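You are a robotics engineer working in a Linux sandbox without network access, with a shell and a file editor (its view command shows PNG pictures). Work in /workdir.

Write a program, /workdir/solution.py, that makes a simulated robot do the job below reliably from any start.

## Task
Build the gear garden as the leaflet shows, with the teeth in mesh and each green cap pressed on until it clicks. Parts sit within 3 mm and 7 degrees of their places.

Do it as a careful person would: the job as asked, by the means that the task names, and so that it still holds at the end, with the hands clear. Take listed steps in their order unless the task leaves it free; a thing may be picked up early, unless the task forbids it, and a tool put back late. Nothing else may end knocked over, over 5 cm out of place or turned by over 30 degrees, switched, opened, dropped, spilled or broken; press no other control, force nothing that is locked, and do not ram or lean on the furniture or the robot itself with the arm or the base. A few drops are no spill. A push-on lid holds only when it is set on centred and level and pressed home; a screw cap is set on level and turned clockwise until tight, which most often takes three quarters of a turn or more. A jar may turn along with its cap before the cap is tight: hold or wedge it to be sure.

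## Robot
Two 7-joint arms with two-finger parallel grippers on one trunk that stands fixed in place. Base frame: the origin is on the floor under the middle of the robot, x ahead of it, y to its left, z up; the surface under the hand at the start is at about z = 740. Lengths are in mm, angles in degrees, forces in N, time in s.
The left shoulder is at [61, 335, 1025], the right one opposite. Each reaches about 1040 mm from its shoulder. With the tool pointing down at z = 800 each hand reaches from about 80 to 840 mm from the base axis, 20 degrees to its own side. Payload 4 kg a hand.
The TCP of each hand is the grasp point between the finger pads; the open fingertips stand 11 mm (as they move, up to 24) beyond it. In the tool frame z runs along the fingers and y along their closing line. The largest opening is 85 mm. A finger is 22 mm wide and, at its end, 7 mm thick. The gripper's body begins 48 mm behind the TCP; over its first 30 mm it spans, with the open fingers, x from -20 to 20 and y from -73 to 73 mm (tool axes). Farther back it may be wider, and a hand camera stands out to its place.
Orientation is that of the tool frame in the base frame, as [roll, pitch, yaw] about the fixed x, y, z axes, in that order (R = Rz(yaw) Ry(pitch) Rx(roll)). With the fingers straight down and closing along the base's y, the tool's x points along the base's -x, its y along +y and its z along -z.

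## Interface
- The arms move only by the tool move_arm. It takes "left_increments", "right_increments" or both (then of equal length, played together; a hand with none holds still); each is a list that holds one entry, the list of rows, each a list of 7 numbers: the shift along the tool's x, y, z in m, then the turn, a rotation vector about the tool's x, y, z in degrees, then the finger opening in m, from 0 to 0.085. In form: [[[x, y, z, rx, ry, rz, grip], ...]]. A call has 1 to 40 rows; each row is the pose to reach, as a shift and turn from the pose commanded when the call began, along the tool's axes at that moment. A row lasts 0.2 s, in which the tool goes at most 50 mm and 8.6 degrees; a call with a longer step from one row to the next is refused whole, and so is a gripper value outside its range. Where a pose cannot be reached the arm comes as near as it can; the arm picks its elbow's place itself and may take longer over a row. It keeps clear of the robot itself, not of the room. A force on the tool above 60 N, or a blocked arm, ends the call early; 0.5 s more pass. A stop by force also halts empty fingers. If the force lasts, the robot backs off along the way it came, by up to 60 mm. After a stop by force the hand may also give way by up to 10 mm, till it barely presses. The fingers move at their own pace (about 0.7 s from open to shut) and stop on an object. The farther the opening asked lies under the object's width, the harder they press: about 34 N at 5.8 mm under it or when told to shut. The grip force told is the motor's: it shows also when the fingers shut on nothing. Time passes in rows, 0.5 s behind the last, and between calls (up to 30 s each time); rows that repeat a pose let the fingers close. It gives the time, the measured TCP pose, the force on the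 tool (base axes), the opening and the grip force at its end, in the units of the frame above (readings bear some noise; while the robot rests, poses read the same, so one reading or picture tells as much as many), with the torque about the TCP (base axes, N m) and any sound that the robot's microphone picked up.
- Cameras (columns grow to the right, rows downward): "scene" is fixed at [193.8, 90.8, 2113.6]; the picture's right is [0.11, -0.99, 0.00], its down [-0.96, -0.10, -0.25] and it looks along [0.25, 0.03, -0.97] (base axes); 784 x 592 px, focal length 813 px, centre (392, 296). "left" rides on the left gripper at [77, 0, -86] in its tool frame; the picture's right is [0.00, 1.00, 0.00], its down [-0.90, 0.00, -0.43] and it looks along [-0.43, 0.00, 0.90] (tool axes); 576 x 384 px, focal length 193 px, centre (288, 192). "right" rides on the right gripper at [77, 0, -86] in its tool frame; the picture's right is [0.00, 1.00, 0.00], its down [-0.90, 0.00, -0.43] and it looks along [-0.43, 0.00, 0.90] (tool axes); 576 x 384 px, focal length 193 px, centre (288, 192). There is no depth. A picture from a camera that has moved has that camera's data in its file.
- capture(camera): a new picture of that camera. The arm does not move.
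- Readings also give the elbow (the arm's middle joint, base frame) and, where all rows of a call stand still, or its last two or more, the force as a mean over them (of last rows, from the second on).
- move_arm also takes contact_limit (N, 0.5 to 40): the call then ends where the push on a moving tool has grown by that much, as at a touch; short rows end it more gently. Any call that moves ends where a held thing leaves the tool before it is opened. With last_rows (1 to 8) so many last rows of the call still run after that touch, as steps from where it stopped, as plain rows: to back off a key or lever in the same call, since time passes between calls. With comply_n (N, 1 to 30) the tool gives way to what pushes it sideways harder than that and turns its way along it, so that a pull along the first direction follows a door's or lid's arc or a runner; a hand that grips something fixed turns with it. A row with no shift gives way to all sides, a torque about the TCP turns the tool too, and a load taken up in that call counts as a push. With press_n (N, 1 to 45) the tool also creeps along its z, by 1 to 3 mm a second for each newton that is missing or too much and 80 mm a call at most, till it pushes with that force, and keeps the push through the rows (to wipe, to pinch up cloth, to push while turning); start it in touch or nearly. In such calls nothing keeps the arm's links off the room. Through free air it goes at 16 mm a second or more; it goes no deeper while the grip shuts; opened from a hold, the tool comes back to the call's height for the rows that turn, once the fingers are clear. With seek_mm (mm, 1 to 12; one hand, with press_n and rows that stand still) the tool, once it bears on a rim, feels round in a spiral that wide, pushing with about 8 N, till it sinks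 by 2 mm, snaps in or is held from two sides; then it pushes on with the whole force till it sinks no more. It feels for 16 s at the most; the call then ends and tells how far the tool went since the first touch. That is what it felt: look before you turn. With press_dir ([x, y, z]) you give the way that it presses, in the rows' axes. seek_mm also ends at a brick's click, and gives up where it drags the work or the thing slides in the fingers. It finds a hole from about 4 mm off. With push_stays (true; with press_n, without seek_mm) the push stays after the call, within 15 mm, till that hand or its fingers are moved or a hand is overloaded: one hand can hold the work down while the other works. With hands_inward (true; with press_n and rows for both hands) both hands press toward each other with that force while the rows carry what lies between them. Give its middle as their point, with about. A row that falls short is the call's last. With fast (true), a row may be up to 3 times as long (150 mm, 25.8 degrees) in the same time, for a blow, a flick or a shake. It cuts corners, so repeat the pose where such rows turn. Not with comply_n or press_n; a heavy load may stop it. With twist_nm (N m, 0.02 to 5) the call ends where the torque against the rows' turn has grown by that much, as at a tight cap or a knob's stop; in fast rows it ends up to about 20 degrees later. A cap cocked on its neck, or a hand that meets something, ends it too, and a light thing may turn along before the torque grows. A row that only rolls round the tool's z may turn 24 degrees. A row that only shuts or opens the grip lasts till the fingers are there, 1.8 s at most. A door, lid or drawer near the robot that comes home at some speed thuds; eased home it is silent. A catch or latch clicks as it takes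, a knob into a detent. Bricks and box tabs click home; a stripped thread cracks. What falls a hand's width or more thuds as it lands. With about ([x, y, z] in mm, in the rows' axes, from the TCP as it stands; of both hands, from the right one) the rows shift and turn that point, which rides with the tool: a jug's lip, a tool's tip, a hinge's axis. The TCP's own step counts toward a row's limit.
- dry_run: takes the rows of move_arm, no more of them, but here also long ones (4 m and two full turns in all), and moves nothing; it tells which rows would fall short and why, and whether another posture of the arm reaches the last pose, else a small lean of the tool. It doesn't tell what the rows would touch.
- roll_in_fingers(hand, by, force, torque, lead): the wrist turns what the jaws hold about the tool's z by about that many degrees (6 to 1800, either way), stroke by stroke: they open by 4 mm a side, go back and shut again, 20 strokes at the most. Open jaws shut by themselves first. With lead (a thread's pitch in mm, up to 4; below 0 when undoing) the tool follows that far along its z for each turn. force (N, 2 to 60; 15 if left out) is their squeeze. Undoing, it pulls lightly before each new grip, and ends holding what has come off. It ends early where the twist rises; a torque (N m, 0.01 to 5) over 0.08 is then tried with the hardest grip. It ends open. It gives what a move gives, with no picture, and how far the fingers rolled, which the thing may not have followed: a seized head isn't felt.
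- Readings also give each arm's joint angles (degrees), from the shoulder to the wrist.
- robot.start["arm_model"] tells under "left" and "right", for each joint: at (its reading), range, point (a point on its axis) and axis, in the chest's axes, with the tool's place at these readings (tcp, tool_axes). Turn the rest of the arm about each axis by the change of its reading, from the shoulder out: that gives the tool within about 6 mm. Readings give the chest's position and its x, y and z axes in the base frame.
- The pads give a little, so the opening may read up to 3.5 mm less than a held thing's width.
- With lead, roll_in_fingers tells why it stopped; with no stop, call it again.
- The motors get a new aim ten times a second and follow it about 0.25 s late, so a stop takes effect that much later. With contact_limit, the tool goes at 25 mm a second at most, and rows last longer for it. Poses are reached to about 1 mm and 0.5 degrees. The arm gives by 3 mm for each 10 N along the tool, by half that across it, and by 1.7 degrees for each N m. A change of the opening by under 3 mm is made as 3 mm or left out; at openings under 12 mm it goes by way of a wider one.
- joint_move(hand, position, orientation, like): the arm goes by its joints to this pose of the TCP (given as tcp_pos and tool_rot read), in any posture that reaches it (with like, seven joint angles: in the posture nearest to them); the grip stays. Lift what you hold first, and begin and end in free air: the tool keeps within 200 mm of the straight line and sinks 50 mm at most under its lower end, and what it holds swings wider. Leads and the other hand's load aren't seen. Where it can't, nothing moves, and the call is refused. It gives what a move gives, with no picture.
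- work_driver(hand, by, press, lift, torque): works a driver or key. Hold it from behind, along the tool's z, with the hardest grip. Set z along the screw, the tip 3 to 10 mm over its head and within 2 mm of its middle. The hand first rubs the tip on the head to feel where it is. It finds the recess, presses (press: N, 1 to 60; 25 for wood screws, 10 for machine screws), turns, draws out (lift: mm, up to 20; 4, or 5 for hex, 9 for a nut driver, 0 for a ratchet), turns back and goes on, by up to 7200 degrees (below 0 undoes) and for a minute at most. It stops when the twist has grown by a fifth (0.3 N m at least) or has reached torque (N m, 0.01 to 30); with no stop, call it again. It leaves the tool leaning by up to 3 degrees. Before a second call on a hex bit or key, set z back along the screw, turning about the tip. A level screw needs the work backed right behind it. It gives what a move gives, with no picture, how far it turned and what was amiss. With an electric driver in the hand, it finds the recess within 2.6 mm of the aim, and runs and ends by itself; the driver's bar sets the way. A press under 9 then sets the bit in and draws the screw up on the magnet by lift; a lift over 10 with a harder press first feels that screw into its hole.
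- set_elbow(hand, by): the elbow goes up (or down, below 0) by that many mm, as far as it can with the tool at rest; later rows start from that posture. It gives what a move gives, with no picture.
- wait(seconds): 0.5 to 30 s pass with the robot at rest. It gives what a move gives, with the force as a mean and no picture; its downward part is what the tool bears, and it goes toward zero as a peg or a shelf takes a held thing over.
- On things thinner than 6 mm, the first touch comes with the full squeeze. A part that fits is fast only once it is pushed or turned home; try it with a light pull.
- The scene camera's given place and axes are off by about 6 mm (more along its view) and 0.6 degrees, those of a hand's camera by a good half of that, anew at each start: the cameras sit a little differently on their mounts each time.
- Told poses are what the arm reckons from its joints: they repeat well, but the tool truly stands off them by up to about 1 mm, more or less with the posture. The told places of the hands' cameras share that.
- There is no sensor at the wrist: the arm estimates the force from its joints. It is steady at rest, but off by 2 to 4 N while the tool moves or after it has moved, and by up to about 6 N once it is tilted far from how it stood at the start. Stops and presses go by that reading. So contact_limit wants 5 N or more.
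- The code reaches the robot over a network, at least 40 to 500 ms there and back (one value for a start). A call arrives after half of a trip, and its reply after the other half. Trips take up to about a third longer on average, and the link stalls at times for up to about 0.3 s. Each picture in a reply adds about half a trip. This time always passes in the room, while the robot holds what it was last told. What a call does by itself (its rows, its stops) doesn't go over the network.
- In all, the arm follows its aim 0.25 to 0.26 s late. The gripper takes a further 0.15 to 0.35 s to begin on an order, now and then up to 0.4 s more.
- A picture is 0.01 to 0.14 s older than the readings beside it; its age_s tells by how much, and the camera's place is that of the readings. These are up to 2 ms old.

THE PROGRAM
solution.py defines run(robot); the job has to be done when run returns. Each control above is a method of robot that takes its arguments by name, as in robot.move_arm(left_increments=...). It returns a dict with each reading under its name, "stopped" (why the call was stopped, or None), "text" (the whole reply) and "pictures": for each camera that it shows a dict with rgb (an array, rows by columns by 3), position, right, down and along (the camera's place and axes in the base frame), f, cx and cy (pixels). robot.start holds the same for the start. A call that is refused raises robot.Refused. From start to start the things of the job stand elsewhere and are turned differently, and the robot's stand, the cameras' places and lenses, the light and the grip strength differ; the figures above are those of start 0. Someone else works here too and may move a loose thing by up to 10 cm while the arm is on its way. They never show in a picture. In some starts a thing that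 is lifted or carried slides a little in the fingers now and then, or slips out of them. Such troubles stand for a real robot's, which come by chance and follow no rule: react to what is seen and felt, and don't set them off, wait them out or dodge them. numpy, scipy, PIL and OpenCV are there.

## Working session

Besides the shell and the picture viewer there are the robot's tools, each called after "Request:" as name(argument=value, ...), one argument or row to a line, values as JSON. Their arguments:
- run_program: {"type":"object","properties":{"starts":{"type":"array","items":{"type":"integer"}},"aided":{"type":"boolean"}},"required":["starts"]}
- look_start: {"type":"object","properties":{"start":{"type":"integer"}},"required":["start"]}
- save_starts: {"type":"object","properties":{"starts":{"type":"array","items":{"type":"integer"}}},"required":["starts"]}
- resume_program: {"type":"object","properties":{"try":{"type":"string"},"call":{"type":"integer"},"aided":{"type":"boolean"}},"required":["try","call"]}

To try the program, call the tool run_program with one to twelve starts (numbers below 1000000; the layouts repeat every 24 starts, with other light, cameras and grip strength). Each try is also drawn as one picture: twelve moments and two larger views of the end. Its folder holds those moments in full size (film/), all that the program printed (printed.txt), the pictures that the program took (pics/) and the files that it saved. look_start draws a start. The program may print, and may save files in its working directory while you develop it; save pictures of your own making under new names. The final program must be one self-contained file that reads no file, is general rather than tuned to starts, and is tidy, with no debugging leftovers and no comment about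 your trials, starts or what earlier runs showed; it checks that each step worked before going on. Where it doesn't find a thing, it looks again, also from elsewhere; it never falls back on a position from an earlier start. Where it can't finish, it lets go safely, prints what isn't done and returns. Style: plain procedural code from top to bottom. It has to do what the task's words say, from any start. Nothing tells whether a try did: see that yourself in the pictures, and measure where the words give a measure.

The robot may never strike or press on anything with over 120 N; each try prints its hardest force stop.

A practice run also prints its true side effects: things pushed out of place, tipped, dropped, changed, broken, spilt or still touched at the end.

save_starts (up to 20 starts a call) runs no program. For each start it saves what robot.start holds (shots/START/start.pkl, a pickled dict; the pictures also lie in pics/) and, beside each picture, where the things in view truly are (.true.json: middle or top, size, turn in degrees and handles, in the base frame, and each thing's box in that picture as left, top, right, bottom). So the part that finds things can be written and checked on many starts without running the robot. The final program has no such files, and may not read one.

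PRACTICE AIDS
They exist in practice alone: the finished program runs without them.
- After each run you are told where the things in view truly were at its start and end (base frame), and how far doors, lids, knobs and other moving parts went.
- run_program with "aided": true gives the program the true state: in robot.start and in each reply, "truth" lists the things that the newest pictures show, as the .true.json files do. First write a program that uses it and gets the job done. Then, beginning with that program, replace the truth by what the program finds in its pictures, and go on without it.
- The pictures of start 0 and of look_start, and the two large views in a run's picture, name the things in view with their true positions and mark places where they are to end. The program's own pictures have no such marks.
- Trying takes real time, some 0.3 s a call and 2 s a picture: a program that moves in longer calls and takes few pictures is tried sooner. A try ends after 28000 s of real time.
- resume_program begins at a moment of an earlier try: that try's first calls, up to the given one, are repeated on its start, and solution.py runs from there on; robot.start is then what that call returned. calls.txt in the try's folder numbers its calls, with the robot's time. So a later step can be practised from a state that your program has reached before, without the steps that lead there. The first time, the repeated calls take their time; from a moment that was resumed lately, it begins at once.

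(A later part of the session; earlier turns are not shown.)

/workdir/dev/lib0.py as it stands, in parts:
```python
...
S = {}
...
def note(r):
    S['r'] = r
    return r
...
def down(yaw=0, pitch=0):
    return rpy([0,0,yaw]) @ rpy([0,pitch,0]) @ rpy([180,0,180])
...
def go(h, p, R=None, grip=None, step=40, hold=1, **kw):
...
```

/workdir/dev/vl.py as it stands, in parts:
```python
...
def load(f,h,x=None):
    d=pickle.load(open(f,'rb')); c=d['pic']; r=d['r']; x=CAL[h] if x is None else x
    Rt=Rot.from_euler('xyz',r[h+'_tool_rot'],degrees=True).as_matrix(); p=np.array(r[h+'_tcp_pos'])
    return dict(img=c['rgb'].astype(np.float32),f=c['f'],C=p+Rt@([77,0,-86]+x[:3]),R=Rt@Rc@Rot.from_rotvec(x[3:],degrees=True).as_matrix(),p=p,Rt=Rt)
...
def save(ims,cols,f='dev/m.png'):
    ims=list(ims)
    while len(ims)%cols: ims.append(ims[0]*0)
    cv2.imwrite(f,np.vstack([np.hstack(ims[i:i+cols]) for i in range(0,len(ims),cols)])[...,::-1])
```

View /workdir/dev/m.png

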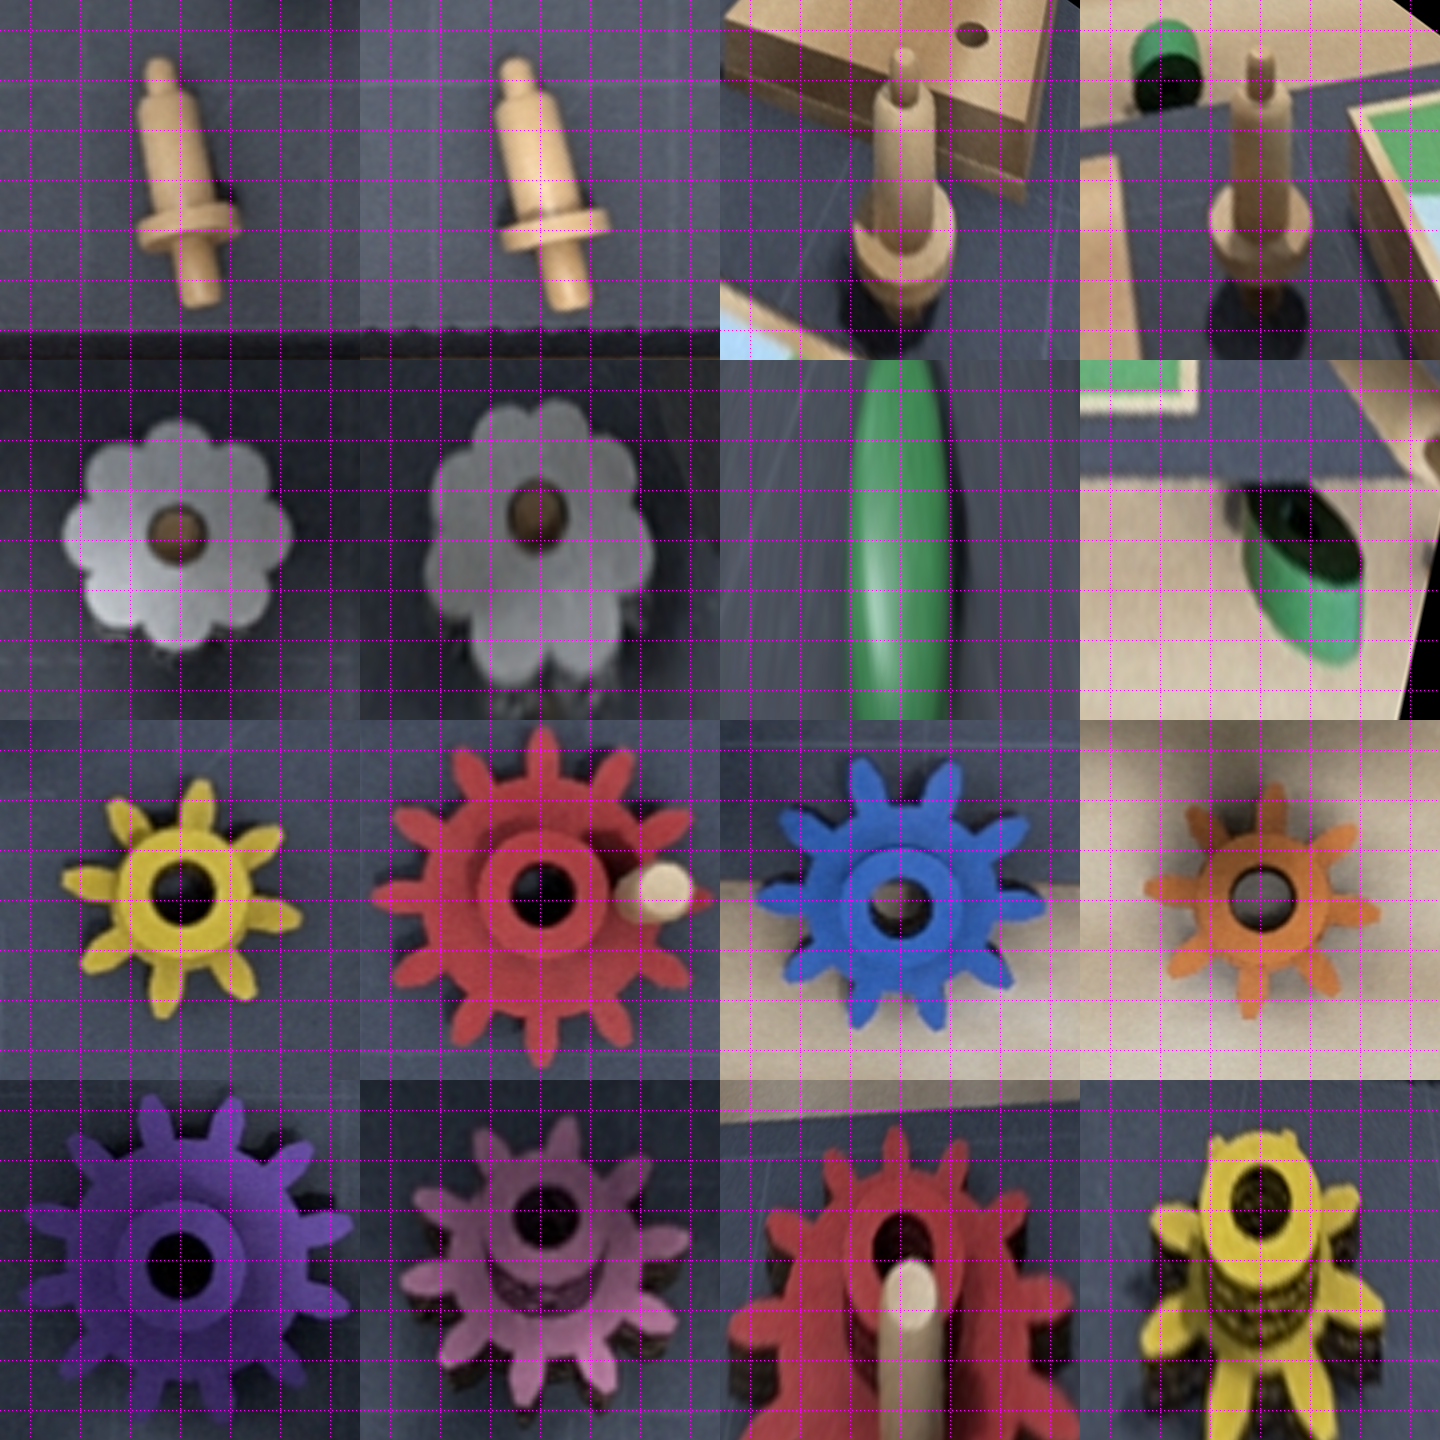

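```bash
cd /workdir; cat > dev/e3.py <<'E'
def raw(h,rows,tag='',**kw):
    r=note(S['robot'].move_arm(**{h+'_increments':[[[float(v) for v in x] for x in rows]]},**kw))
    print(tag,r[h+'_tcp_pos'],r[h+'_tool_rot'],'F',r[h+'_force'],r[h+'_finger_gap'],r[h+'_gripper_force'],r['stopped'],r['time'])
    return r
def run(robot):
    S['robot']=robot; note(robot.start); h='left'
    go(h,[560,160,850],down())
    for i in range(4): raw(h,[[0,0,0,0,0,0,.085]]*2,'zero')
    for i in range(5): raw(h,[[0.0003,0,0,0,0,0,.085]]*2,'x.3')
    for i in range(3): raw(h,[[0.002,0,0,0,0,0,.085]]*2,'x2')
    for i in range(4): raw(h,[[0,0,0.01,0,0,0,.085]]*2,'z10')
    for i in range(2): raw(h,[[0,0,-0.02,0,0,0,.085]]*2,'z-20')
    for i in range(3): raw(h,[[0,0,0,0,0,5,.085]]*2,'rz5')
    r=note(robot.wait(seconds=1)); print(r[h+'_tcp_pos'])
    for g in (85,55,24,12,0):
        go(h,[560,160,810],down(),grip=g,hold=5)
        r=raw(h,[[0,0,0.002*i,0,0,0,g/1000] for i in range(1,20)],'touch %d'%g,contact_limit=6)
        if g==85: print(r['text'])
        r=raw(h,[[0,0,0,0,0,0,g/1000]]*3,'hold')
        r=raw(h,[[0,0,-.0005,0,0,0,g/1000]]*3,'up.5')
        r=raw(h,[[0,0,-.0005,0,0,0,g/1000]]*3,'up.5')
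        r=raw(h,[[0,0,-.002,0,0,0,g/1000]]*3,'up2')
    r=raw(h,[[0,0,0,0,0,0,0]]*10,'press',press_n=20); print(r['text'][-300:])
    r=raw(h,[[0,0,0,0,0,0,0]]*3,'hold')
    print(robot.dry_run(left_increments=[[[0,0,-.1,0,0,0,0],[0,0,-.1,0,60,0,0],[-.6,0,-.1,0,60,0,0]]]))
E
cat dev/lib0.py dev/e3.py > solution.py
```

```text
(no output)
```

Request:
run_program(
  starts=[0],
)

```text
start 0: the program ran to its end; ended at 75 s after 56 calls; force stops 0; side effects: gears base is still touched; picture: runs/006_start0/film.png
truly, at the start (base frame, mm): wooden axle middle [415.0, -84.0, 748.0], turned 11.0 degrees; red gear middle [631.0, 475.0, 770.0], turned -90.0 degrees; wooden axle middle [441.0, -70.0, 748.0], turned 175.0 degrees; yellow gear middle [638.0, 364.0, 761.0], turned 35.0 degrees; wooden axle middle [525.0, -5.0, 774.0], turned 16.0 degrees; blue gear middle [464.0, 420.0, 756.0], turned 54.0 degrees; wooden axle middle [704.0, -128.0, 774.0], turned -110.0 degrees; orange gear middle [366.0, 160.0, 752.0], turned -141.0 degrees; wooden axle middle [485.0, -193.0, 774.0], turned 83.0 degrees; purple gear middle [763.0, 398.0, 761.0], turned 103.0 degrees; wooden axle middle [628.0, -105.0, 757.0], turned 54.0 degrees; pink gear middle [773.0, 232.0, 761.0], turned -117.0 degrees; daisy disc middle [763.0, -95.0, 765.0], turned -90.0 degrees; axle cap middle [713.0, 37.0, 757.0], turned -146.0 degrees; axle cap middle [690.0, -59.0, 757.0], turned -36.0 degrees; axle cap middle [750.0, 53.0, 757.0], turned -85.0 degrees
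truly, at the end (base frame, mm): wooden axle middle [415.0, -84.0, 748.0], turned 11.0 degrees; red gear middle [631.0, 475.0, 770.0], turned -90.0 degrees; wooden axle middle [441.0, -70.0, 748.0], turned 175.0 degrees; yellow gear middle [638.0, 364.0, 761.0], turned 35.0 degrees; wooden axle middle [525.0, -5.0, 774.0], turned 16.0 degrees; blue gear middle [464.0, 420.0, 756.0], turned 54.0 degrees; wooden axle middle [704.0, -128.0, 774.0], turned -110.0 degrees; orange gear middle [366.0, 160.0, 752.0], turned -141.0 degrees; wooden axle middle [485.0, -193.0, 774.0], turned 83.0 degrees; purple gear middle [763.0, 398.0, 761.0], turned 103.0 degrees; wooden axle middle [628.0, -105.0, 757.0], turned 54.0 degrees; pink gear middle [773.0, 232.0, 761.0], turned -117.0 degrees; daisy disc middle [763.0, -95.0, 765.0], turned -90.0 degrees; axle cap middle [713.0, 37.0, 757.0], turned -146.0 degrees; axle cap middle [690.0, -59.0, 757.0], turned -36.0 degrees; axle cap middle [750.0, 53.0, 757.0], turned -85.0 degrees
.1] 24.5 0.0 None 50.9
up.5 [560.2, 160.6, 795.7] [-180.0, 0.0, 180.0] F [1.3, -2.0, 0.5] 24.5 0.0 None 52.1
up2 [559.8, 160.3, 798.0] [-180.0, 0.0, 180.0] F [1.3, -2.3, -0.4] 24.5 0.1 None 53.2
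go left [560 160 810] -> [560.3, 159.7, 808.9] [-180.0, 0.0, 180.0] F [-0.8, -1.5, -0.4] gap 12.4 0.0 stop None t 55.0 [] 1.2
touch 12 [560.3, 159.7, 795.1] [-180.0, 0.0, 180.0] F [1.1, -0.1, -1.4] 12.4 0.0 stopped in row 11 (left hand): the force on the tool changed by as much as was asked; the commanded pose now lies on the row's line, as far along as the tool got 57.8
hold [560.2, 159.7, 795.1] [-180.0, 0.0, 180.0] F [1.0, -0.1, -1.2] 12.4 0.1 None 59.0
up.5 [560.2, 159.7, 795.1] [-180.0, 0.0, 180.0] F [1.0, 0.0, -1.4] 12.4 0.1 None 60.1
up.5 [560.2, 159.6, 796.1] [-180.0, 0.0, 180.0] F [0.9, -0.3, -1.9] 12.4 0.1 None 61.3
up2 [560.3, 159.7, 798.3] [-180.0, 0.0, 180.0] F [0.2, -0.2, -1.8] 12.4 0.1 None 62.4
go left [560 160 810] -> [559.5, 160.0, 809.2] [-180.0, 0.0, 180.0] F [0.4, -1.6, -0.3] gap 0.0 23.9 stop None t 64.2 [] 1.2
touch 0 [559.7, 160.1, 794.8] [-180.0, 0.0, 180.0] F [1.2, -1.1, 1.0] 0.0 24.3 stopped in row 11 (left hand): the force on the tool changed by as much as was asked; the commanded pose now lies on the row's line, as far along as the tool got 66.9
hold [559.6, 160.1, 794.8] [-180.0, 0.0, 180.0] F [1.3, -1.0, 0.7] 0.0 24.2 None 68.0
up.5 [559.6, 160.1, 794.8] [-180.0, 0.0, 180.0] F [1.2, -1.1, 0.8] 0.0 24.3 None 69.2
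up.5 [559.6, 159.9, 795.8] [-180.0, 0.0, 180.0] F [0.3, -1.4, 0.3] 0.0 24.3 None 70.3
up2 [559.7, 160.2, 798.0] [-180.0, 0.0, 180.0] F [0.9, -1.4, -0.1] 0.0 24.6 None 71.5
press [560.2, 159.8, 794.5] [-180.0, 0.1, 180.0] F [-6.5, 1.9, 21.2] 0.0 24.4 None 74.1
t_gripper_force: 0.2
right_joint angles: [-32.5, 32.9, -70.2, 87.8, 31.2, 81.2, 140.4]
right_elbow: [244.1, -457.9, 1380.9]
left joints allow a turn about the tool's z of: [60.0, -360.0]
chest position: [-0.6, 0.0, 1024.7]
chest axes: [[1.0, 0.0, 0.0006], [0.0, 1.0, 0.0001], [-0.0006, -0.0001, 1.0]]
hold [560.2, 159.8, 794.5] [-180.0, 0.1, 180.0] F [-6.6, 1.9, 21.1] 0.0 23.6 None 75.2
{'stopped': None, 'text': 'left hand would fall short: row 2, 3 (row 2: joint 6 at its end (1 is at the shoulder); short by 2.0 mm and 24.0 degrees; no clear posture reaches the last pose from here)', 'left hand would fall short': 'row 2, 3 (row 2: joint 6 at its end (1 is at the shoulder); short by 2.0 mm and 24.0 degrees; no clear posture reaches the last pose from here)', 'pictures': {}}
```

```bash
cd /workdir; grep -v -E '^(right_|chest|left_(joint|elbow|ft|tool|tcp|finger|gripper|force))' $(ls -d runs/* | tail -1)/printed.txt | cut -c1-900
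```

```text
go left [560 160 850] -> [560.0, 160.2, 849.2] [180.0, 0.0, 179.9] F [0.3, -1.3, -1.1] gap 85.1 0.1 stop None t 2.2 [] 1.5
zero [560.0, 160.2, 849.6] [180.0, 0.0, 179.9] F [0.4, -1.2, -1.4] 85.1 0.1 None 3.1
zero [559.9, 160.2, 849.5] [180.0, 0.0, 179.9] F [0.6, -1.4, -1.4] 85.1 0.0 None 4.1
zero [559.9, 160.2, 849.5] [180.0, 0.0, 179.9] F [0.2, -1.3, -1.4] 85.1 0.1 None 5.1
zero [559.9, 160.2, 849.5] [180.0, 0.0, 179.9] F [0.3, -1.4, -1.4] 85.1 0.0 None 6.0
x.3 [559.9, 160.2, 849.5] [180.0, 0.0, 179.9] F [0.4, -1.2, -1.5] 85.1 0.0 None 7.0
x.3 [559.9, 160.2, 849.5] [180.0, 0.0, 179.9] F [0.6, -1.3, -1.4] 85.1 0.0 None 8.0
x.3 [558.9, 159.9, 849.7] [180.0, 0.0, 179.9] F [0.3, -1.3, -1.4] 85.1 0.1 None 8.9
x.3 [558.8, 159.9, 849.6] [180.0, 0.0, 179.9] F [0.3, -1.4, -1.6] 85.1 0.0 None 9.9
x.3 [558.9, 159.9, 849.6] [180.0, 0.0, 179.9] F [0.2, -1.3, -1.7] 85.1 0.0 None 10.8
x2 [556.9, 159.8, 849.9] [180.0, 0.0, 179.9] F [-0.5, -1.5, -1.5] 85.1 0.1 None 11.8
x2 [555.0, 159.7, 849.7] [180.0, 0.0, 179.9] F [0.4, -1.9, -0.7] 85.1 0.1 None 12.8
x2 [552.6, 160.2, 850.1] [180.0, 0.0, 179.9] F [1.1, -1.5, -0.4] 85.1 0.0 None 13.7
z10 [552.3, 159.7, 840.2] [180.0, 0.0, 179.9] F [0.2, -1.1, 1.2] 85.1 0.0 None 14.7
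z10 [552.2, 160.4, 829.5] [180.0, 0.0, 179.9] F [-0.8, -0.9, 0.3] 85.1 0.0 None 15.6
z10 [552.7, 160.1, 819.8] [180.0, 0.0, 179.9] F [-1.2, -1.4, -0.1] 85.1 0.0 None 16.6
z10 [552.2, 160.2, 809.8] [180.0, 0.0, 179.9] F [-0.6, -0.9, -0.3] 85.1 0.1 None 17.6
z-20 [552.6, 160.7, 829.7] [180.0, 0.0, 179.9] F [-0.1, -0.3, -1.3] 85.1 0.0 None 18.5
z-20 [552.8, 160.6, 849.8] [180.0, 0.1, 179.9] F [0.4, -1.2, 1.1] 85.1 0.0 None 19.5
rz5 [552.7, 159.8, 849.9] [180.0, 0.0, 175.0] F [0.5, -0.9, 1.0] 85.1 0.1 None 20.5
rz5 [552.8, 160.0, 849.9] [-180.0, 0.0, 170.2] F [1.7, -0.5, 0.2] 85.1 0.1 None 21.4
rz5 [552.3, 160.5, 849.8] [180.0, 0.1, 165.0] F [1.7, -0.1, 0.4] 85.1 0.0 None 22.4
[552.4, 160.0, 850.0]
go left [560 160 810] -> [560.3, 160.3, 809.7] [-180.0, 0.0, 180.0] F [0.2, -0.5, -0.2] gap 85.1 0.2 stop None t 25.9 [] 1.3
touch 85 [560.3, 159.6, 781.7] [-180.0, 0.0, 180.0] F [-0.7, -0.6, 0.8] 85.1 0.0 stopped in row 17 (left hand): the force on the tool changed by as much as was asked; the commanded pose now lies on the row's line, as far along as the tool got 29.9
time: 29.9
left joints allow a turn about the tool's z of: [60.0, -360.0]
stopped in row 17 (left hand): the force on the tool changed by as much as was asked; the commanded pose now lies on the row's line, as far along as the tool got
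hold [560.3, 159.7, 781.7] [-180.0, 0.0, 180.0] F [-0.5, -0.7, 0.6] 85.1 0.0 None 31.0
up.5 [560.4, 159.7, 781.7] [-180.0, 0.0, 180.0] F [-0.5, -0.5, 0.8] 85.1 0.3 None 32.2
up.5 [560.2, 159.7, 782.6] [-180.0, 0.0, 180.0] F [-0.2, -1.2, 0.5] 85.1 0.0 None 33.4
up2 [560.3, 159.8, 784.8] [-180.0, 0.0, 180.0] F [0.6, -0.2, -0.6] 85.1 0.0 None 34.5
go left [560 160 810] -> [560.2, 160.5, 809.6] [-180.0, 0.0, 180.0] F [0.1, -1.1, 0.4] gap 55.3 0.1 stop None t 36.3 [] 1.1
touch 55 [560.2, 160.1, 790.6] [-180.0, 0.0, 180.0] F [1.8, -2.5, -0.2] 55.3 0.1 stopped in row 13 (left hand): the force on the tool changed by as much as was asked; the commanded pose now lies on the row's line, as far along as the tool got 39.5
hold [560.2, 160.1, 790.6] [-180.0, 0.0, 180.0] F [1.7, -2.3, -0.3] 55.3 0.1 None 40.6
up.5 [560.2, 160.1, 790.6] [-180.0, 0.0, 180.0] F [2.0, -2.2, -0.5] 55.3 0.0 None 41.8
up.5 [559.9, 159.9, 791.5] [-180.0, 0.0, 180.0] F [1.3, -2.4, -0.3] 55.3 0.0 None 43.0
up2 [559.9, 160.1, 793.8] [-180.0, 0.0, 180.0] F [1.6, -1.9, -0.2] 55.3 0.0 None 44.1
go left [560 160 810] -> [559.8, 160.6, 809.7] [-180.0, 0.0, 180.0] F [-0.5, -0.8, -0.5] gap 24.5 0.1 stop None t 45.9 [] 1.2
touch 24 [560.0, 160.3, 794.9] [-180.0, 0.0, 180.0] F [0.2, -1.7, 0.3] 24.5 0.1 stopped in row 11 (left hand): the force on the tool changed by as much as was asked; the commanded pose now lies on the row's line, as far along as the tool got 48.6
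hold [559.9, 160.3, 794.9] [-180.0, 0.0, 180.0] F [0.2, -1.9, 0.1] 24.5 0.0 None 49.8
up.5 [559.9, 160.4, 794.9] [-180.0, 0.0, 180.0] F [0.1, -1.7, 0.1] 24.5 0.0 None 50.9
up.5 [560.2, 160.6, 795.7] [-180.0, 0.0, 180.0] F [1.3, -2.0, 0.5] 24.5 0.0 None 52.1
up2 [559.8, 160.3, 798.0] [-180.0, 0.0, 180.0] F [1.3, -2.3, -0.4] 24.5 0.1 None 53.2
go left [560 160 810] -> [560.3, 159.7, 808.9] [-180.0, 0.0, 180.0] F [-0.8, -1.5, -0.4] gap 12.4 0.0 stop None t 55.0 [] 1.2
touch 12 [560.3, 159.7, 795.1] [-180.0, 0.0, 180.0] F [1.1, -0.1, -1.4] 12.4 0.0 stopped in row 11 (left hand): the force on the tool changed by as much as was asked; the commanded pose now lies on the row's line, as far along as the tool got 57.8
hold [560.2, 159.7, 795.1] [-180.0, 0.0, 180.0] F [1.0, -0.1, -1.2] 12.4 0.1 None 59.0
up.5 [560.2, 159.7, 795.1] [-180.0, 0.0, 180.0] F [1.0, 0.0, -1.4] 12.4 0.1 None 60.1
up.5 [560.2, 159.6, 796.1] [-180.0, 0.0, 180.0] F [0.9, -0.3, -1.9] 12.4 0.1 None 61.3
up2 [560.3, 159.7, 798.3] [-180.0, 0.0, 180.0] F [0.2, -0.2, -1.8] 12.4 0.1 None 62.4
go left [560 160 810] -> [559.5, 160.0, 809.2] [-180.0, 0.0, 180.0] F [0.4, -1.6, -0.3] gap 0.0 23.9 stop None t 64.2 [] 1.2
touch 0 [559.7, 160.1, 794.8] [-180.0, 0.0, 180.0] F [1.2, -1.1, 1.0] 0.0 24.3 stopped in row 11 (left hand): the force on the tool changed by as much as was asked; the commanded pose now lies on the row's line, as far along as the tool got 66.9
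hold [559.6, 160.1, 794.8] [-180.0, 0.0, 180.0] F [1.3, -1.0, 0.7] 0.0 24.2 None 68.0
up.5 [559.6, 160.1, 794.8] [-180.0, 0.0, 180.0] F [1.2, -1.1, 0.8] 0.0 24.3 None 69.2
up.5 [559.6, 159.9, 795.8] [-180.0, 0.0, 180.0] F [0.3, -1.4, 0.3] 0.0 24.3 None 70.3
up2 [559.7, 160.2, 798.0] [-180.0, 0.0, 180.0] F [0.9, -1.4, -0.1] 0.0 24.6 None 71.5
press [560.2, 159.8, 794.5] [-180.0, 0.1, 180.0] F [-6.5, 1.9, 21.2] 0.0 24.4 None 74.1
t_gripper_force: 0.2
left joints allow a turn about the tool's z of: [60.0, -360.0]
hold [560.2, 159.8, 794.5] [-180.0, 0.1, 180.0] F [-6.6, 1.9, 21.1] 0.0 23.6 None 75.2
{'stopped': None, 'text': 'left hand would fall short: row 2, 3 (row 2: joint 6 at its end (1 is at the shoulder); short by 2.0 mm and 24.0 degrees; no clear posture reaches the last pose from here)', 'left hand would fall short': 'row 2, 3 (row 2: joint 6 at its end (1 is at the shoulder); short by 2.0 mm and 24.0 degrees; no clear posture reaches the last pose from here)', 'pictures': {}}
```

```bash
cd /workdir; grep '^go' runs/005_start0/printed.txt | awk 'NR>=15 && NR<=39' | cut -c1-100 | sed -n '1,3p;9,12p;22,25p'; cat > dev/t5.py <<'E'
from vl import *
ims=[]
for s,h in ((2,'left'),(17,'left'),(11,'left'),(1,'left')):
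    d=pickle.load(open(f'shots/{s}/start.pkl','rb')); c=d['pictures']['scene']
    Rt=Rot.from_euler('xyz',d[h+'_tool_rot'],degrees=True).as_matrix(); p=np.array(d[h+'_tcp_pos'])
    v=dict(img=c['rgb'].astype(np.float32),f=c['f'],C=c['position'],R=np.array([c['right'],c['down'],c['along']]).T)
    a=(np.arange(720)+.5)/2-180
    P=p+Rt@[0,0,-130]+a[None,:,None]*Rt[:,0]+a[:,None,None]*Rt[:,2]
    q=(P-v['C'])@v['R']; px=(q[...,:2]/q[...,2:]*v['f']+(391.5,295.5)).astype(np.float32)
    im=cv2.remap(v['img'],px[...,0],px[...,1],cv2.INTER_CUBIC); im=(255*(np.clip(im,0,255)/255)**.6).astype(np.uint8)
    im[20::40,::4]=(255,0,255); im[::4,0::40]=(255,0,255); im[620,:]=(0,255,0); im[:,360]=(0,255,0)
    ims.append(im[120:700,200:620])
save(ims,4)
E
python3 dev/t5.py
```

```text
go right [600 160 880] -> [594.9, 145.4, 883.5] [180.0, 0.1, 180.0] F [-0.4, -0.5, -0.7] gap 85.1 0.
go right [600 160 810] -> [600.2, 160.3, 810.2] [179.9, 0.1, 180.0] F [-0.7, -0.8, -0.1] gap 85.1 0.
go right [560 100 810] -> [560.4, 100.4, 810.4] [180.0, 0.1, 180.0] F [-1.7, 0.4, -1.9] gap 85.1 0.1
go right [620 160 830] -> [611.9, 162.4, 825.7] [177.1, 2.2, 120.9] F [-0.4, -1.2, -1.0] gap 85.1 0.
go right [620 160 830] -> [611.0, 161.4, 825.6] [177.3, 2.5, 120.0] F [0.2, 0.1, -1.5] gap 85.1 0.0 
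go right [620 160 830] -> [610.2, 160.1, 825.8] [177.9, 1.5, 123.6] F [-1.9, 1.1, 0.4] gap 85.1 0.0 
go right [660 160 830] -> [660.1, 160.6, 830.8] [179.6, 25.0, -179.8] F [0.2, 0.5, -0.5] gap 85.1 0.
go right [763 -95 830] -> [744.8, -87.5, 830.2] [179.8, 0.0, 172.5] F [-0.9, 1.3, 0.8] gap 85.1 0.0 
go right [763 -95 830] -> [748.2, -90.4, 829.3] [179.7, 0.4, 157.6] F [0.6, 0.8, -0.1] gap 85.1 0.1 
go right [720  37 800] -> [738.8, -59.2, 822.5] [179.6, 0.5, 163.0] F [0.3, -0.2, 0.9] gap 85.1 0.0 
go right [720  37 800] -> [733.2, -39.6, 817.6] [179.3, 0.7, 151.8] F [0.9, -1.3, 0.0] gap 85.1 0.0 
```

View /workdir/dev/m.png

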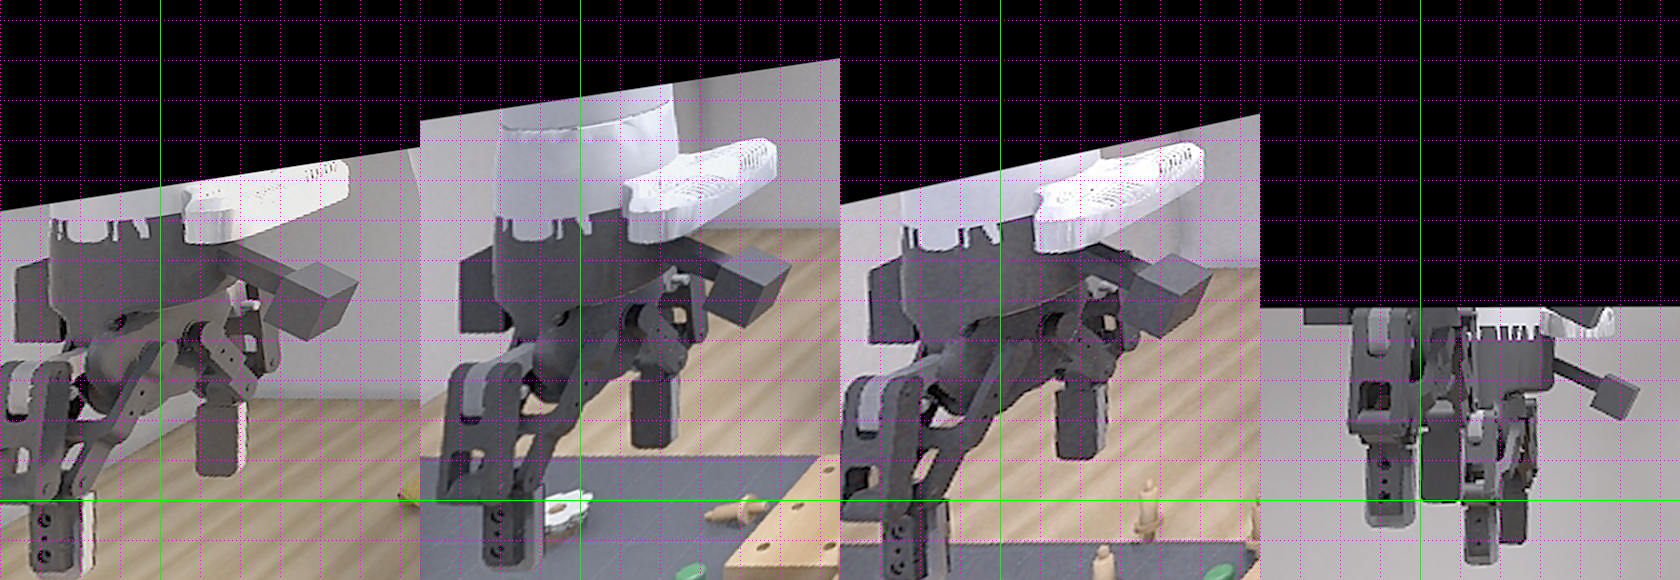

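```bash
cd /workdir; mkdir -p src; cat > src/a_head.py <<'E'
"""Builds the gear garden: six axles, six gears in mesh, the daisy and six caps.

Lengths are in mm and angles in degrees. A pose is a pair (position, rotation matrix).
A part's own frame has its origin in the middle of its foot and z along its axis.
"""
import cv2
import numpy as np
from scipy import ndimage
from scipy.optimize import least_squares
from scipy.spatial.transform import Rotation

HANDS = ("left", "right")
UP = np.array([0.0, 0.0, 1.0])

# The robot.
UPPER_ARM, FOREARM, WRIST_TO_TCP = 420.7, 314.5, 309.0
CAMERA_AT = np.array([77.0, 0.0, -86.0])
CAMERA_AXES = np.array([[0.0, -0.9027, -0.4303], [1.0, 0.0, 0.0], [0.0, -0.4303, 0.9027]])
TOOL_DOWN = np.diag([-1.0, 1.0, -1.0])

# The kit. Holes are given from the board's middle; x runs from the grass to the sky.
BOARD_SIZE = (150.0, 260.0)
BOARD_HEIGHT, MAT_HEIGHT = 22.0, 9.0
HOLES = np.array([[-14.8, 98.0], [24.0, 65.0], [8.0, 21.8], [37.3, -13.5], [15.7, -59.7], [-10.7, -109.0]])
HOLE_RADIUS = 4.0

state = {}


class Trouble(Exception):
    """A step went wrong; the hands have to be freed and the scene looked at again."""


# ---------------------------------------------------------------- geometry

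def unit(v):
    v = np.asarray(v, float)
    return v / np.maximum(np.linalg.norm(v, axis=-1, keepdims=True), 1e-9)


def turn(vector):
    return Rotation.from_rotvec(np.asarray(vector, float), degrees=True).as_matrix()


def turn_vector(matrix):
    return Rotation.from_matrix(matrix).as_rotvec(degrees=True)


def wrap(angle, period=360.0):
    return (angle + period / 2) % period - period / 2


def heading(v):
    return float(np.degrees(np.arctan2(v[1], v[0])))


def level(angle):
    return np.array([np.cos(np.radians(angle)), np.sin(np.radians(angle)), 0.0])


def angle_between(a, b):
    return float(np.degrees(np.arccos(np.clip(np.dot(unit(a), unit(b)), -1, 1))))


def swing(a, b):
    """The shortest rotation vector that takes direction a to direction b."""
    axis = np.cross(a, b)
    if np.linalg.norm(axis) < 1e-9:
        axis = np.cross(a, [0.36, 0.48, 0.8])
    return unit(axis) * angle_between(a, b)


def compose(a, b):
    return a[0] + a[1] @ b[0], a[1] @ b[1]


def invert(a):
    return -a[1].T @ a[0], a[1].T


def raised(pose, by):
    return pose[0] + by * UP, pose[1]


def tool_axes(camera_side, lean=0.0):
    """Tool axes with the camera towards that heading; a positive lean lifts the camera."""
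    return turn(UP * (camera_side - 180)) @ turn([0, lean, 0]) @ TOOL_DOWN


E
cat > src/b_motion.py <<'E'
# ---------------------------------------------------------------- arms

def tip_depth(gap):
    """How far the fingertips stand beyond the TCP at that opening."""
    return float(np.interp(gap, [0, 12, 24, 40, 55, 70, 85], [24.2, 24.5, 24.2, 22.8, 20.0, 16.2, 11.1]))


def measured(hand):
    reply = state["reply"]
    return (np.array(reply[hand + "_tcp_pos"], float),
            Rotation.from_euler("xyz", reply[hand + "_tool_rot"], degrees=True).as_matrix())


def gap_of(hand):
    return float(state["reply"][hand + "_finger_gap"])


def force_on(hand):
    return np.array(state["reply"][hand + "_force"], float)


def begin(robot):
    state.clear()
    state.update(robot=robot, reply=robot.start, parts=[], fixtures=[], clutter=[])
    for hand in HANDS:
        chest = np.array(robot.start["chest position"], float)
        state[hand] = dict(aim=measured(hand), trust=1, grip=85.0, mount=np.zeros(6),
                           shoulder=chest + robot.start["arm_model"][hand]["point"][1],
                           side=1.0 if hand == "left" else -1.0)


def posture(hand, pose, swivel=15.0):
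    """Reach, wrist bend and wrist twist that the arm needs for a pose, with its elbow up."""
    arm = state[hand]
    z = pose[1][:, 2]
    line = pose[0] - WRIST_TO_TCP * z - arm["shoulder"]
    reach = np.linalg.norm(line)
    along = line / reach
    span = np.clip(reach, 200.0, UPPER_ARM + FOREARM - 1)
    outward = unit([-along[1], along[0], 0.0])
    lift = np.cross(along, outward)
    ahead = (UPPER_ARM ** 2 - FOREARM ** 2 + span ** 2) / (2 * span)
    lean = np.radians(swivel)
    elbow = ahead * along + np.sqrt(UPPER_ARM ** 2 - ahead ** 2) * (
        np.cos(lean) * lift + np.sin(lean) * arm["side"] * outward)
    forearm = unit(span * along - elbow)
    hinge = unit(np.cross(z, forearm))
    twist = np.degrees(np.arctan2(-hinge @ pose[1][:, 0] * -1, hinge @ pose[1][:, 1]))
    return reach, angle_between(forearm, z), float(twist)


def strain(hand, pose):
    """Zero for an easy pose, above one for a pose that the arm should not be asked for."""
    reach, bend, twist = posture(hand, pose)
    return max(0.0, (reach - 690) / 32, (400 - reach) / 90, (bend - 95) / 17, (45 - bend) / 28,
               (abs(twist) - 110) / 40)


def path_between(hand, start, twist, goal, step, turn_step):
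    """Poses along a straight line; the tool turns the way round that the wrist allows."""
    tilts, yaws = [], []
    for pose in (start, goal):
        tilts.append(swing(-UP, pose[1][:, 2]))
        yaws.append(heading((turn(-tilts[-1]) @ pose[1])[:, 0]))
    shoulder = state[hand]["shoulder"]
    sweep = wrap(heading(goal[0] - shoulder) - heading(start[0] - shoulder))
    yaw = wrap(yaws[1] - yaws[0])
    if abs(yaw) > 25:
        expected = twist - posture(hand, goal)[2] + sweep
        yaw = expected + wrap(yaw - expected)
    tilt = tilts[1] - tilts[0]
    count = int(np.ceil(max(1e-3, np.linalg.norm(goal[0] - start[0]) / step,
                            np.hypot(np.linalg.norm(tilt), yaw) / turn_step)))
    poses = [(start[0] + t * (goal[0] - start[0]),
              turn(tilts[0] + t * tilt) @ turn(UP * (yaws[0] + t * yaw - 180)) @ TOOL_DOWN)
             for t in np.arange(1, count + 1) / count]
    return poses, twist + sweep - yaw


def path_through(hand, goals, step, turn_step):
    start = state[hand]["aim"]
    twist = state[hand]["side"] * state["reply"][hand + "_joint angles"][6]
    poses = []
    for goal in goals:
        leg, twist = path_between(hand, start, twist, goal, step, turn_step)
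        poses += leg
        start = goal
    return poses


def rows_for(hand, poses):
    arm = state[hand]
    origin, axes = arm["aim"]
    return [[[float(v) for v in (*(axes.T @ (p - origin) / 1000), *turn_vector(axes.T @ r), arm["grip"] / 1000)]
             for p, r in poses]]


def send(hand, poses, free, **options):
    """One call of move_arm, keeping track of the pose that the arm is aiming at."""
    arm = state[hand]
    reply = state["robot"].move_arm(**{hand + "_increments": rows_for(hand, poses)}, **options)
    state["reply"] = reply
    aim, now = poses[-1], measured(hand)
    if reply["stopped"] or "press_n" in options or "comply_n" in options:
        arm["aim"], arm["trust"] = now, 0
    elif free and (arm["trust"] == 0 or np.linalg.norm(now[0] - aim[0]) < 2.5):
        arm["trust"] = min(arm["trust"] + 1, 3)
        share = 1 / arm["trust"]
        arm["aim"] = aim[0] + share * (now[0] - aim[0]), turn(share * turn_vector(now[1] @ aim[1].T)) @ aim[1]
    else:
        arm["aim"] = aim
    return reply


def move(hand, *goals, grip=None, step=45.0, turn_step=8.0):
    """Moves through free air and checks that the hand has arrived."""
    if grip is not None:
        state[hand]["grip"] = float(np.clip(grip, 0, 85))
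    poses = path_through(hand, goals, step, turn_step) + [goals[-1]]
    for first in range(0, len(poses), 40):
        reply = send(hand, poses[first:first + 40], first + 40 >= len(poses))
        if reply["stopped"]:
            raise Trouble("the %s hand was stopped: %s" % (hand, reply["stopped"]))
    for _ in range(2):
        if np.linalg.norm(measured(hand)[0] - goals[-1][0]) < 2:
            return
        send(hand, path_through(hand, goals[-1:], step, turn_step) + [goals[-1]], True)
    if np.linalg.norm(measured(hand)[0] - goals[-1][0]) > 3:
        raise Trouble("the %s hand fell short of its goal" % hand)


def can_follow(hand, goals):
    """Asks the robot whether the arm could go through these poses."""
    poses = path_through(hand, goals, 250.0, 45.0)
    try:
        reply = state["robot"].dry_run(**{hand + "_increments": rows_for(hand, poses)})
    except state["robot"].Refused:
        return False
    return "fall short" not in reply["text"]


def set_grip(hand, gap):
    state[hand]["grip"] = float(np.clip(gap, 0, 85))
    return send(hand, [state[hand]["aim"]] * 3, False)


E
cat > src/c_camera.py <<'E'
# ---------------------------------------------------------------- cameras

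def place_camera(view, mount):
    position, axes = view["tool"]
    view["at"] = position + axes @ (CAMERA_AT + mount[:3])
    view["axes"] = axes @ CAMERA_AXES @ turn(mount[3:])
    return view


def make_view(hand, picture, tool, gap):
    view = dict(hand=hand, rgb=np.asarray(picture["rgb"], np.uint8), f=float(picture["f"]), tool=tool, gap=gap,
                centre=np.array([picture["cx"] - 0.5, picture["cy"] - 0.5]))
    return place_camera(view, state[hand]["mount"])


def take_view(hand):
    picture = state["robot"].capture(camera=hand)["pictures"][hand]
    return make_view(hand, picture, measured(hand), gap_of(hand))


def project(view, points):
    q = (points - view["at"]) @ view["axes"]
    return q[..., :2] / np.maximum(q[..., 2:], 1.0) * view["f"] + view["centre"]


def on_plane(view, pixels, z):
    """Where the rays through these pixels meet the level z."""
    flat = (np.asarray(pixels, float) - view["centre"]) / view["f"]
    rays = np.concatenate([flat, np.ones(flat.shape[:-1] + (1,))], -1) @ view["axes"].T
    return view["at"] + rays * ((z - view["at"][2]) / np.minimum(rays[..., 2:], -1e-3))


def sample(image, pixels):
    """The image at any array of pixel positions."""
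    flat = np.asarray(pixels, np.float32).reshape(-1, 2)
    count = len(flat)
    flat = np.concatenate([flat, np.zeros((-count % 512, 2), np.float32)]).reshape(-1, 512, 2)
    values = cv2.remap(image, flat, None, cv2.INTER_LINEAR, borderMode=cv2.BORDER_REPLICATE)
    return values.reshape((-1,) + image.shape[2:])[:count].reshape(pixels.shape[:-1] + image.shape[2:])


def in_sight(view, points):
    """Which points are inside the picture and not hidden by the hand's own fingers."""
    pixels = project(view, points)
    inside = np.all((pixels > 3) & (pixels < np.array(view["rgb"].shape[1::-1]) - 4), -1)
    position, axes = view["tool"]
    eye = (view["at"] - position) @ axes
    ray = (points - view["at"]) @ axes
    tip, half = tip_depth(view["gap"]), view["gap"] / 2
    with np.errstate(divide="ignore", invalid="ignore"):
        share = (14 - eye[0]) / ray[..., 0]
        hidden = (share > 0) & (share < 1) & (eye[2] + share * ray[..., 2] < tip - 37)
        for side in (-1, 1):
            near = (np.array([-12, side * (half - 0.6), tip - 40]) - eye) / ray
            far = (np.array([12.5, side * (half + 9), tip + 1.2]) - eye) / ray
            enter = np.minimum(near, far).max(-1)
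            hidden |= (enter < np.maximum(near, far).min(-1)) & (enter > 0) & (enter < 1)
    return inside & ~hidden & ((points - view["at"]) @ view["axes"][:, 2] > 20)


def smooth(view):
    if "smooth" not in view:
        view["smooth"] = cv2.GaussianBlur(view["rgb"].astype(np.float32), (0, 0), 0.6)
    return view["smooth"]


def grid_points(low, high, z, pitch):
    x, y = np.meshgrid(np.arange(low[0], high[0], pitch), np.arange(low[1], high[1], pitch), indexing="ij")
    return np.stack([x, y, np.full(x.shape, float(z))], -1)


def camera_pose(target, camera_side, lean, height, ahead=0.0):
    """The tool pose that has the camera that high over a target, which lies `ahead` towards the fingers."""
    axes = tool_axes(camera_side, lean)
    return np.asarray(target, float) + height * UP + ahead * level(camera_side) - axes @ CAMERA_AT, axes


E
cat > src/d_board.py <<'E'
# ---------------------------------------------------------------- board and calibration

def find_board(views, z):
    """The middle and heading of the board, from its sky-blue print and its grass."""
    points = grid_points((250, -450), (950, 750), z, 2.0)
    sky, grass = np.zeros(points.shape[:2], bool), np.zeros(points.shape[:2], bool)
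    for view in views:
        r, g, b = np.moveaxis(sample(smooth(view), project(view, points)) + 1, -1, 0)
        seen = in_sight(view, points)
        bright = 0.45 * np.percentile(g[seen], 97)
        sky |= seen & (b > 1.1 * r) & (g > 1.05 * r) & (g > bright) & (b > 0.95 * g)
        grass |= seen & (g > 1.2 * r) & (g > 1.15 * b)
    mask = cv2.morphologyEx((sky | grass).astype(np.uint8), cv2.MORPH_CLOSE, np.ones((3, 3)))
    labels, count = ndimage.label(cv2.morphologyEx(mask, cv2.MORPH_OPEN, np.ones((11, 11))))
    for label in range(1, count + 1):
        patch = labels == label
        middle, size, angle = cv2.minAreaRect(points[patch][:, :2].astype(np.float32))
        if abs(min(size) - BOARD_SIZE[0]) < 25 and abs(max(size) - BOARD_SIZE[1]) < 30 and (patch & grass).sum() > 300:
            angle += 0 if size[0] < size[1] else 90
            if (points[patch & grass].mean(0)[:2] - middle) @ level(angle)[:2] > 0:
                angle += 180
            return np.array([middle[0], middle[1], z]), turn(UP * angle)
    return None


def hole_places(board):
    return board[0] + np.c_[HOLES, np.zeros(len(HOLES))] @ board[1].T


def find_hole(view, place, stem, search):
    """The pixel of a hole's middle near the given place, or None. Its stem leaves it along `stem`."""
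    blue = smooth(view)[..., 2].copy()
    angles = heading(stem) + np.linspace(45, 315, 25)
    spokes = np.array([level(a) for a in angles])
    shifts = grid_points((-search, -search), (search + 0.1, search + 0.1), 0, 1.0).reshape(-1, 1, 3)
    inner = sample(blue, project(view, place + shifts + 2.3 * spokes[::2])).max(1)
    outer = sample(blue, project(view, place + shifts + 6.5 * spokes[::2])).min(1)
    middle = place + shifts[np.argmax((outer - inner) / (outer + 20)), 0]
    radii = np.arange(1.5, 7.55, 0.1)
    for _ in range(3):
        profile = sample(blue, project(view, middle + spokes[:, None] * radii[:, None]))
        dark, light = profile[:, :5].mean(1), profile[:, -8:].mean(1)
        if np.min(light - dark) < 15:
            return None
        radius = radii[0] + 0.1 * np.clip((light[:, None] - profile) / (light - dark)[:, None], -0.2, 1.2).sum(1)
        basis = np.c_[spokes[:, :2], np.ones(len(spokes))]
        circle = np.linalg.lstsq(basis, radius, rcond=None)[0]
        middle = middle + [circle[0], circle[1], 0]
    round_enough = np.std(radius - basis @ circle) < 0.25 and abs(circle[2] - HOLE_RADIUS) < 0.8
    return project(view, middle) if round_enough and in_sight(view, middle + 8 * spokes).all() else None


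E
cat > dev/e4.py <<'E'
import pickle
def run(robot):
    begin(robot); out=dict(start={k:v for k,v in robot.start.items() if k not in('pictures',)},over=[],cal=[],survey=[])
    def shot(h,key):
        v=take_view(h); out[key].append(dict(hand=h,pic=dict(rgb=v['rgb'],f=v['f'],cx=288.,cy=192.),tool=v['tool'],gap=v['gap']))
        print(key,h,np.round(v['tool'][0]),np.round(posture(h,v['tool'])),state['reply'][h+'_joint angles'])
        return v
    park={h:(np.array([400,state[h]['side']*560,1000.]),tool_axes(state[h]['side']*60)) for h in HANDS}
    move('right',park['right'])
    views=[]
    for y in (120,330):
        move('left',camera_pose([620,y,740],0,15,400)); views.append(shot('left','over'))
    board=find_board(views,771.); print(board); out['board']=board
    holes=hole_places(board)
    for h in HANDS:
        sh=state[h]['shoulder']; mid=holes[1:5].mean(0) if h=='left' else holes[4:].mean(0)
        az=heading(mid-sh)
        for side,lean,height in ((0,10,190),(65,0,150),(125,0,150),(60,25,150),(0,35,150),(0,-15,150),(-60,25,150),(-65,0,150),(-125,0,150)):
            for back in range(0,200,10):
                p=camera_pose(mid-back*level(az),az+side,lean,height,ahead=height*np.tan(np.radians(18-lean)))
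                if posture(h,p)[0]<700: break
            move(h,p); shot(h,'cal')
        up=raised(state[h]['aim'],60); move(h,up)
        ys=board[0][1]+np.array([410,290,170,50,-70] if h=='left' else [-190,-300,-410])
        for i,y in enumerate(ys):
            for x in (450,590,730)[::1 if i%2 else -1]:
                for lean in range(10,45,5):
                    az=heading(np.array([x,y,0])-sh)
                    p=camera_pose([x,y,740],az,lean,215)
                    if posture(h,p)[0]<715: break
                move(h,p); shot(h,'survey')
        move(h,raised(state[h]['aim'],60),park[h])
    out['scene']=robot.capture(camera='scene'); out['truth']=out['scene'].get('truth'); out['scene']=out['scene']['pictures']['scene']
    pickle.dump(out,open('data.pkl','wb'))
E
cat src/a_head.py src/b_motion.py src/c_camera.py src/d_board.py dev/e4.py > solution.py
cat > dev/t6.py <<'E'
import sys,pickle,types; sys.path.insert(0,'.')
from solution import *
for s in range(24):
    d=pickle.load(open(f'shots/{s}/start.pkl','rb')); begin(types.SimpleNamespace(start=d))
    b=find_board([make_view(h,d['pictures'][h],measured(h),85) for h in HANDS],771.)
    print(s,None if b is None else (b[0].round(),round(heading(b[1][:,0]),1)),[(np.round(posture(h,measured(h))),d[h+'_joint angles'][5:]) for h in HANDS] if s<3 else '')
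E
python3 dev/t6.py
```

```text
0 (array([596., 160., 771.]), -0.0) [(array([559.,  82., 140.]), [81.4, 144.4]), (array([ 531.,   75., -157.]), [81.2, 140.4])]
1 None [(array([591.,  86., 137.]), [85.9, 141.8]), (array([ 530.,   73., -155.]), [76.6, 143.9])]
2 None [(array([542.,  81., 143.]), [80.9, 146.3]), (array([ 555.,   85., -144.]), [85.0, 143.7])]
3 (array([593., 172., 771.]), -0.0) 
4 (array([593., 165., 771.]), -0.0) 
5 (array([594., 170., 771.]), -0.0) 
6 None 
7 (array([595., 170., 771.]), -0.0) 
8 (array([592., 171., 771.]), 0.0) 
9 (array([595., 269., 771.]), -0.0) 
10 (array([595., 109., 771.]), 0.0) 
11 None 
12 (array([594., 162., 771.]), 0.0) 
13 (array([593., 211., 771.]), -0.5) 
14 (array([594., 162., 771.]), 0.0) 
15 (array([590., 164., 771.]), -0.0) 
16 (array([591., 166., 771.]), -0.0) 
17 (array([591., 163., 771.]), 0.0) 
18 None 
19 (array([590., 114., 771.]), -0.0) 
20 None 
21 (array([595., 176., 771.]), -0.0) 
22 (array([590., 161., 771.]), -0.0) 
23 (array([595., 164., 771.]), -0.0) 
```

```bash
cd /workdir; sed -i 's/^HOLES = .*/HOLES = np.array([[-9.3, 103.1], [29.4, 69.9], [13.3, 26.8], [42.6, -8.6], [20.8, -54.6], [-5.8, -103.7]])/' src/a_head.py
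sed -i "s/        print(key,h,np.round(v\['tool'\]\[0\]),np.round(posture(h,v\['tool'\])),state\['reply'\]\[h+'_joint angles'\])/        print(key,h,np.round(v['tool'][0]),np.round(posture(h,v['tool'])),state['reply'][h+'_joint angles'],file=LOG,flush=True)/; s/; print(board);/;/; s/^def run(robot):/def run(robot):\n    LOG=open('log.txt','w')/" dev/e4.py
cat src/a_head.py src/b_motion.py src/c_camera.py src/d_board.py dev/e4.py > solution.py
```

```text
(no output)
```

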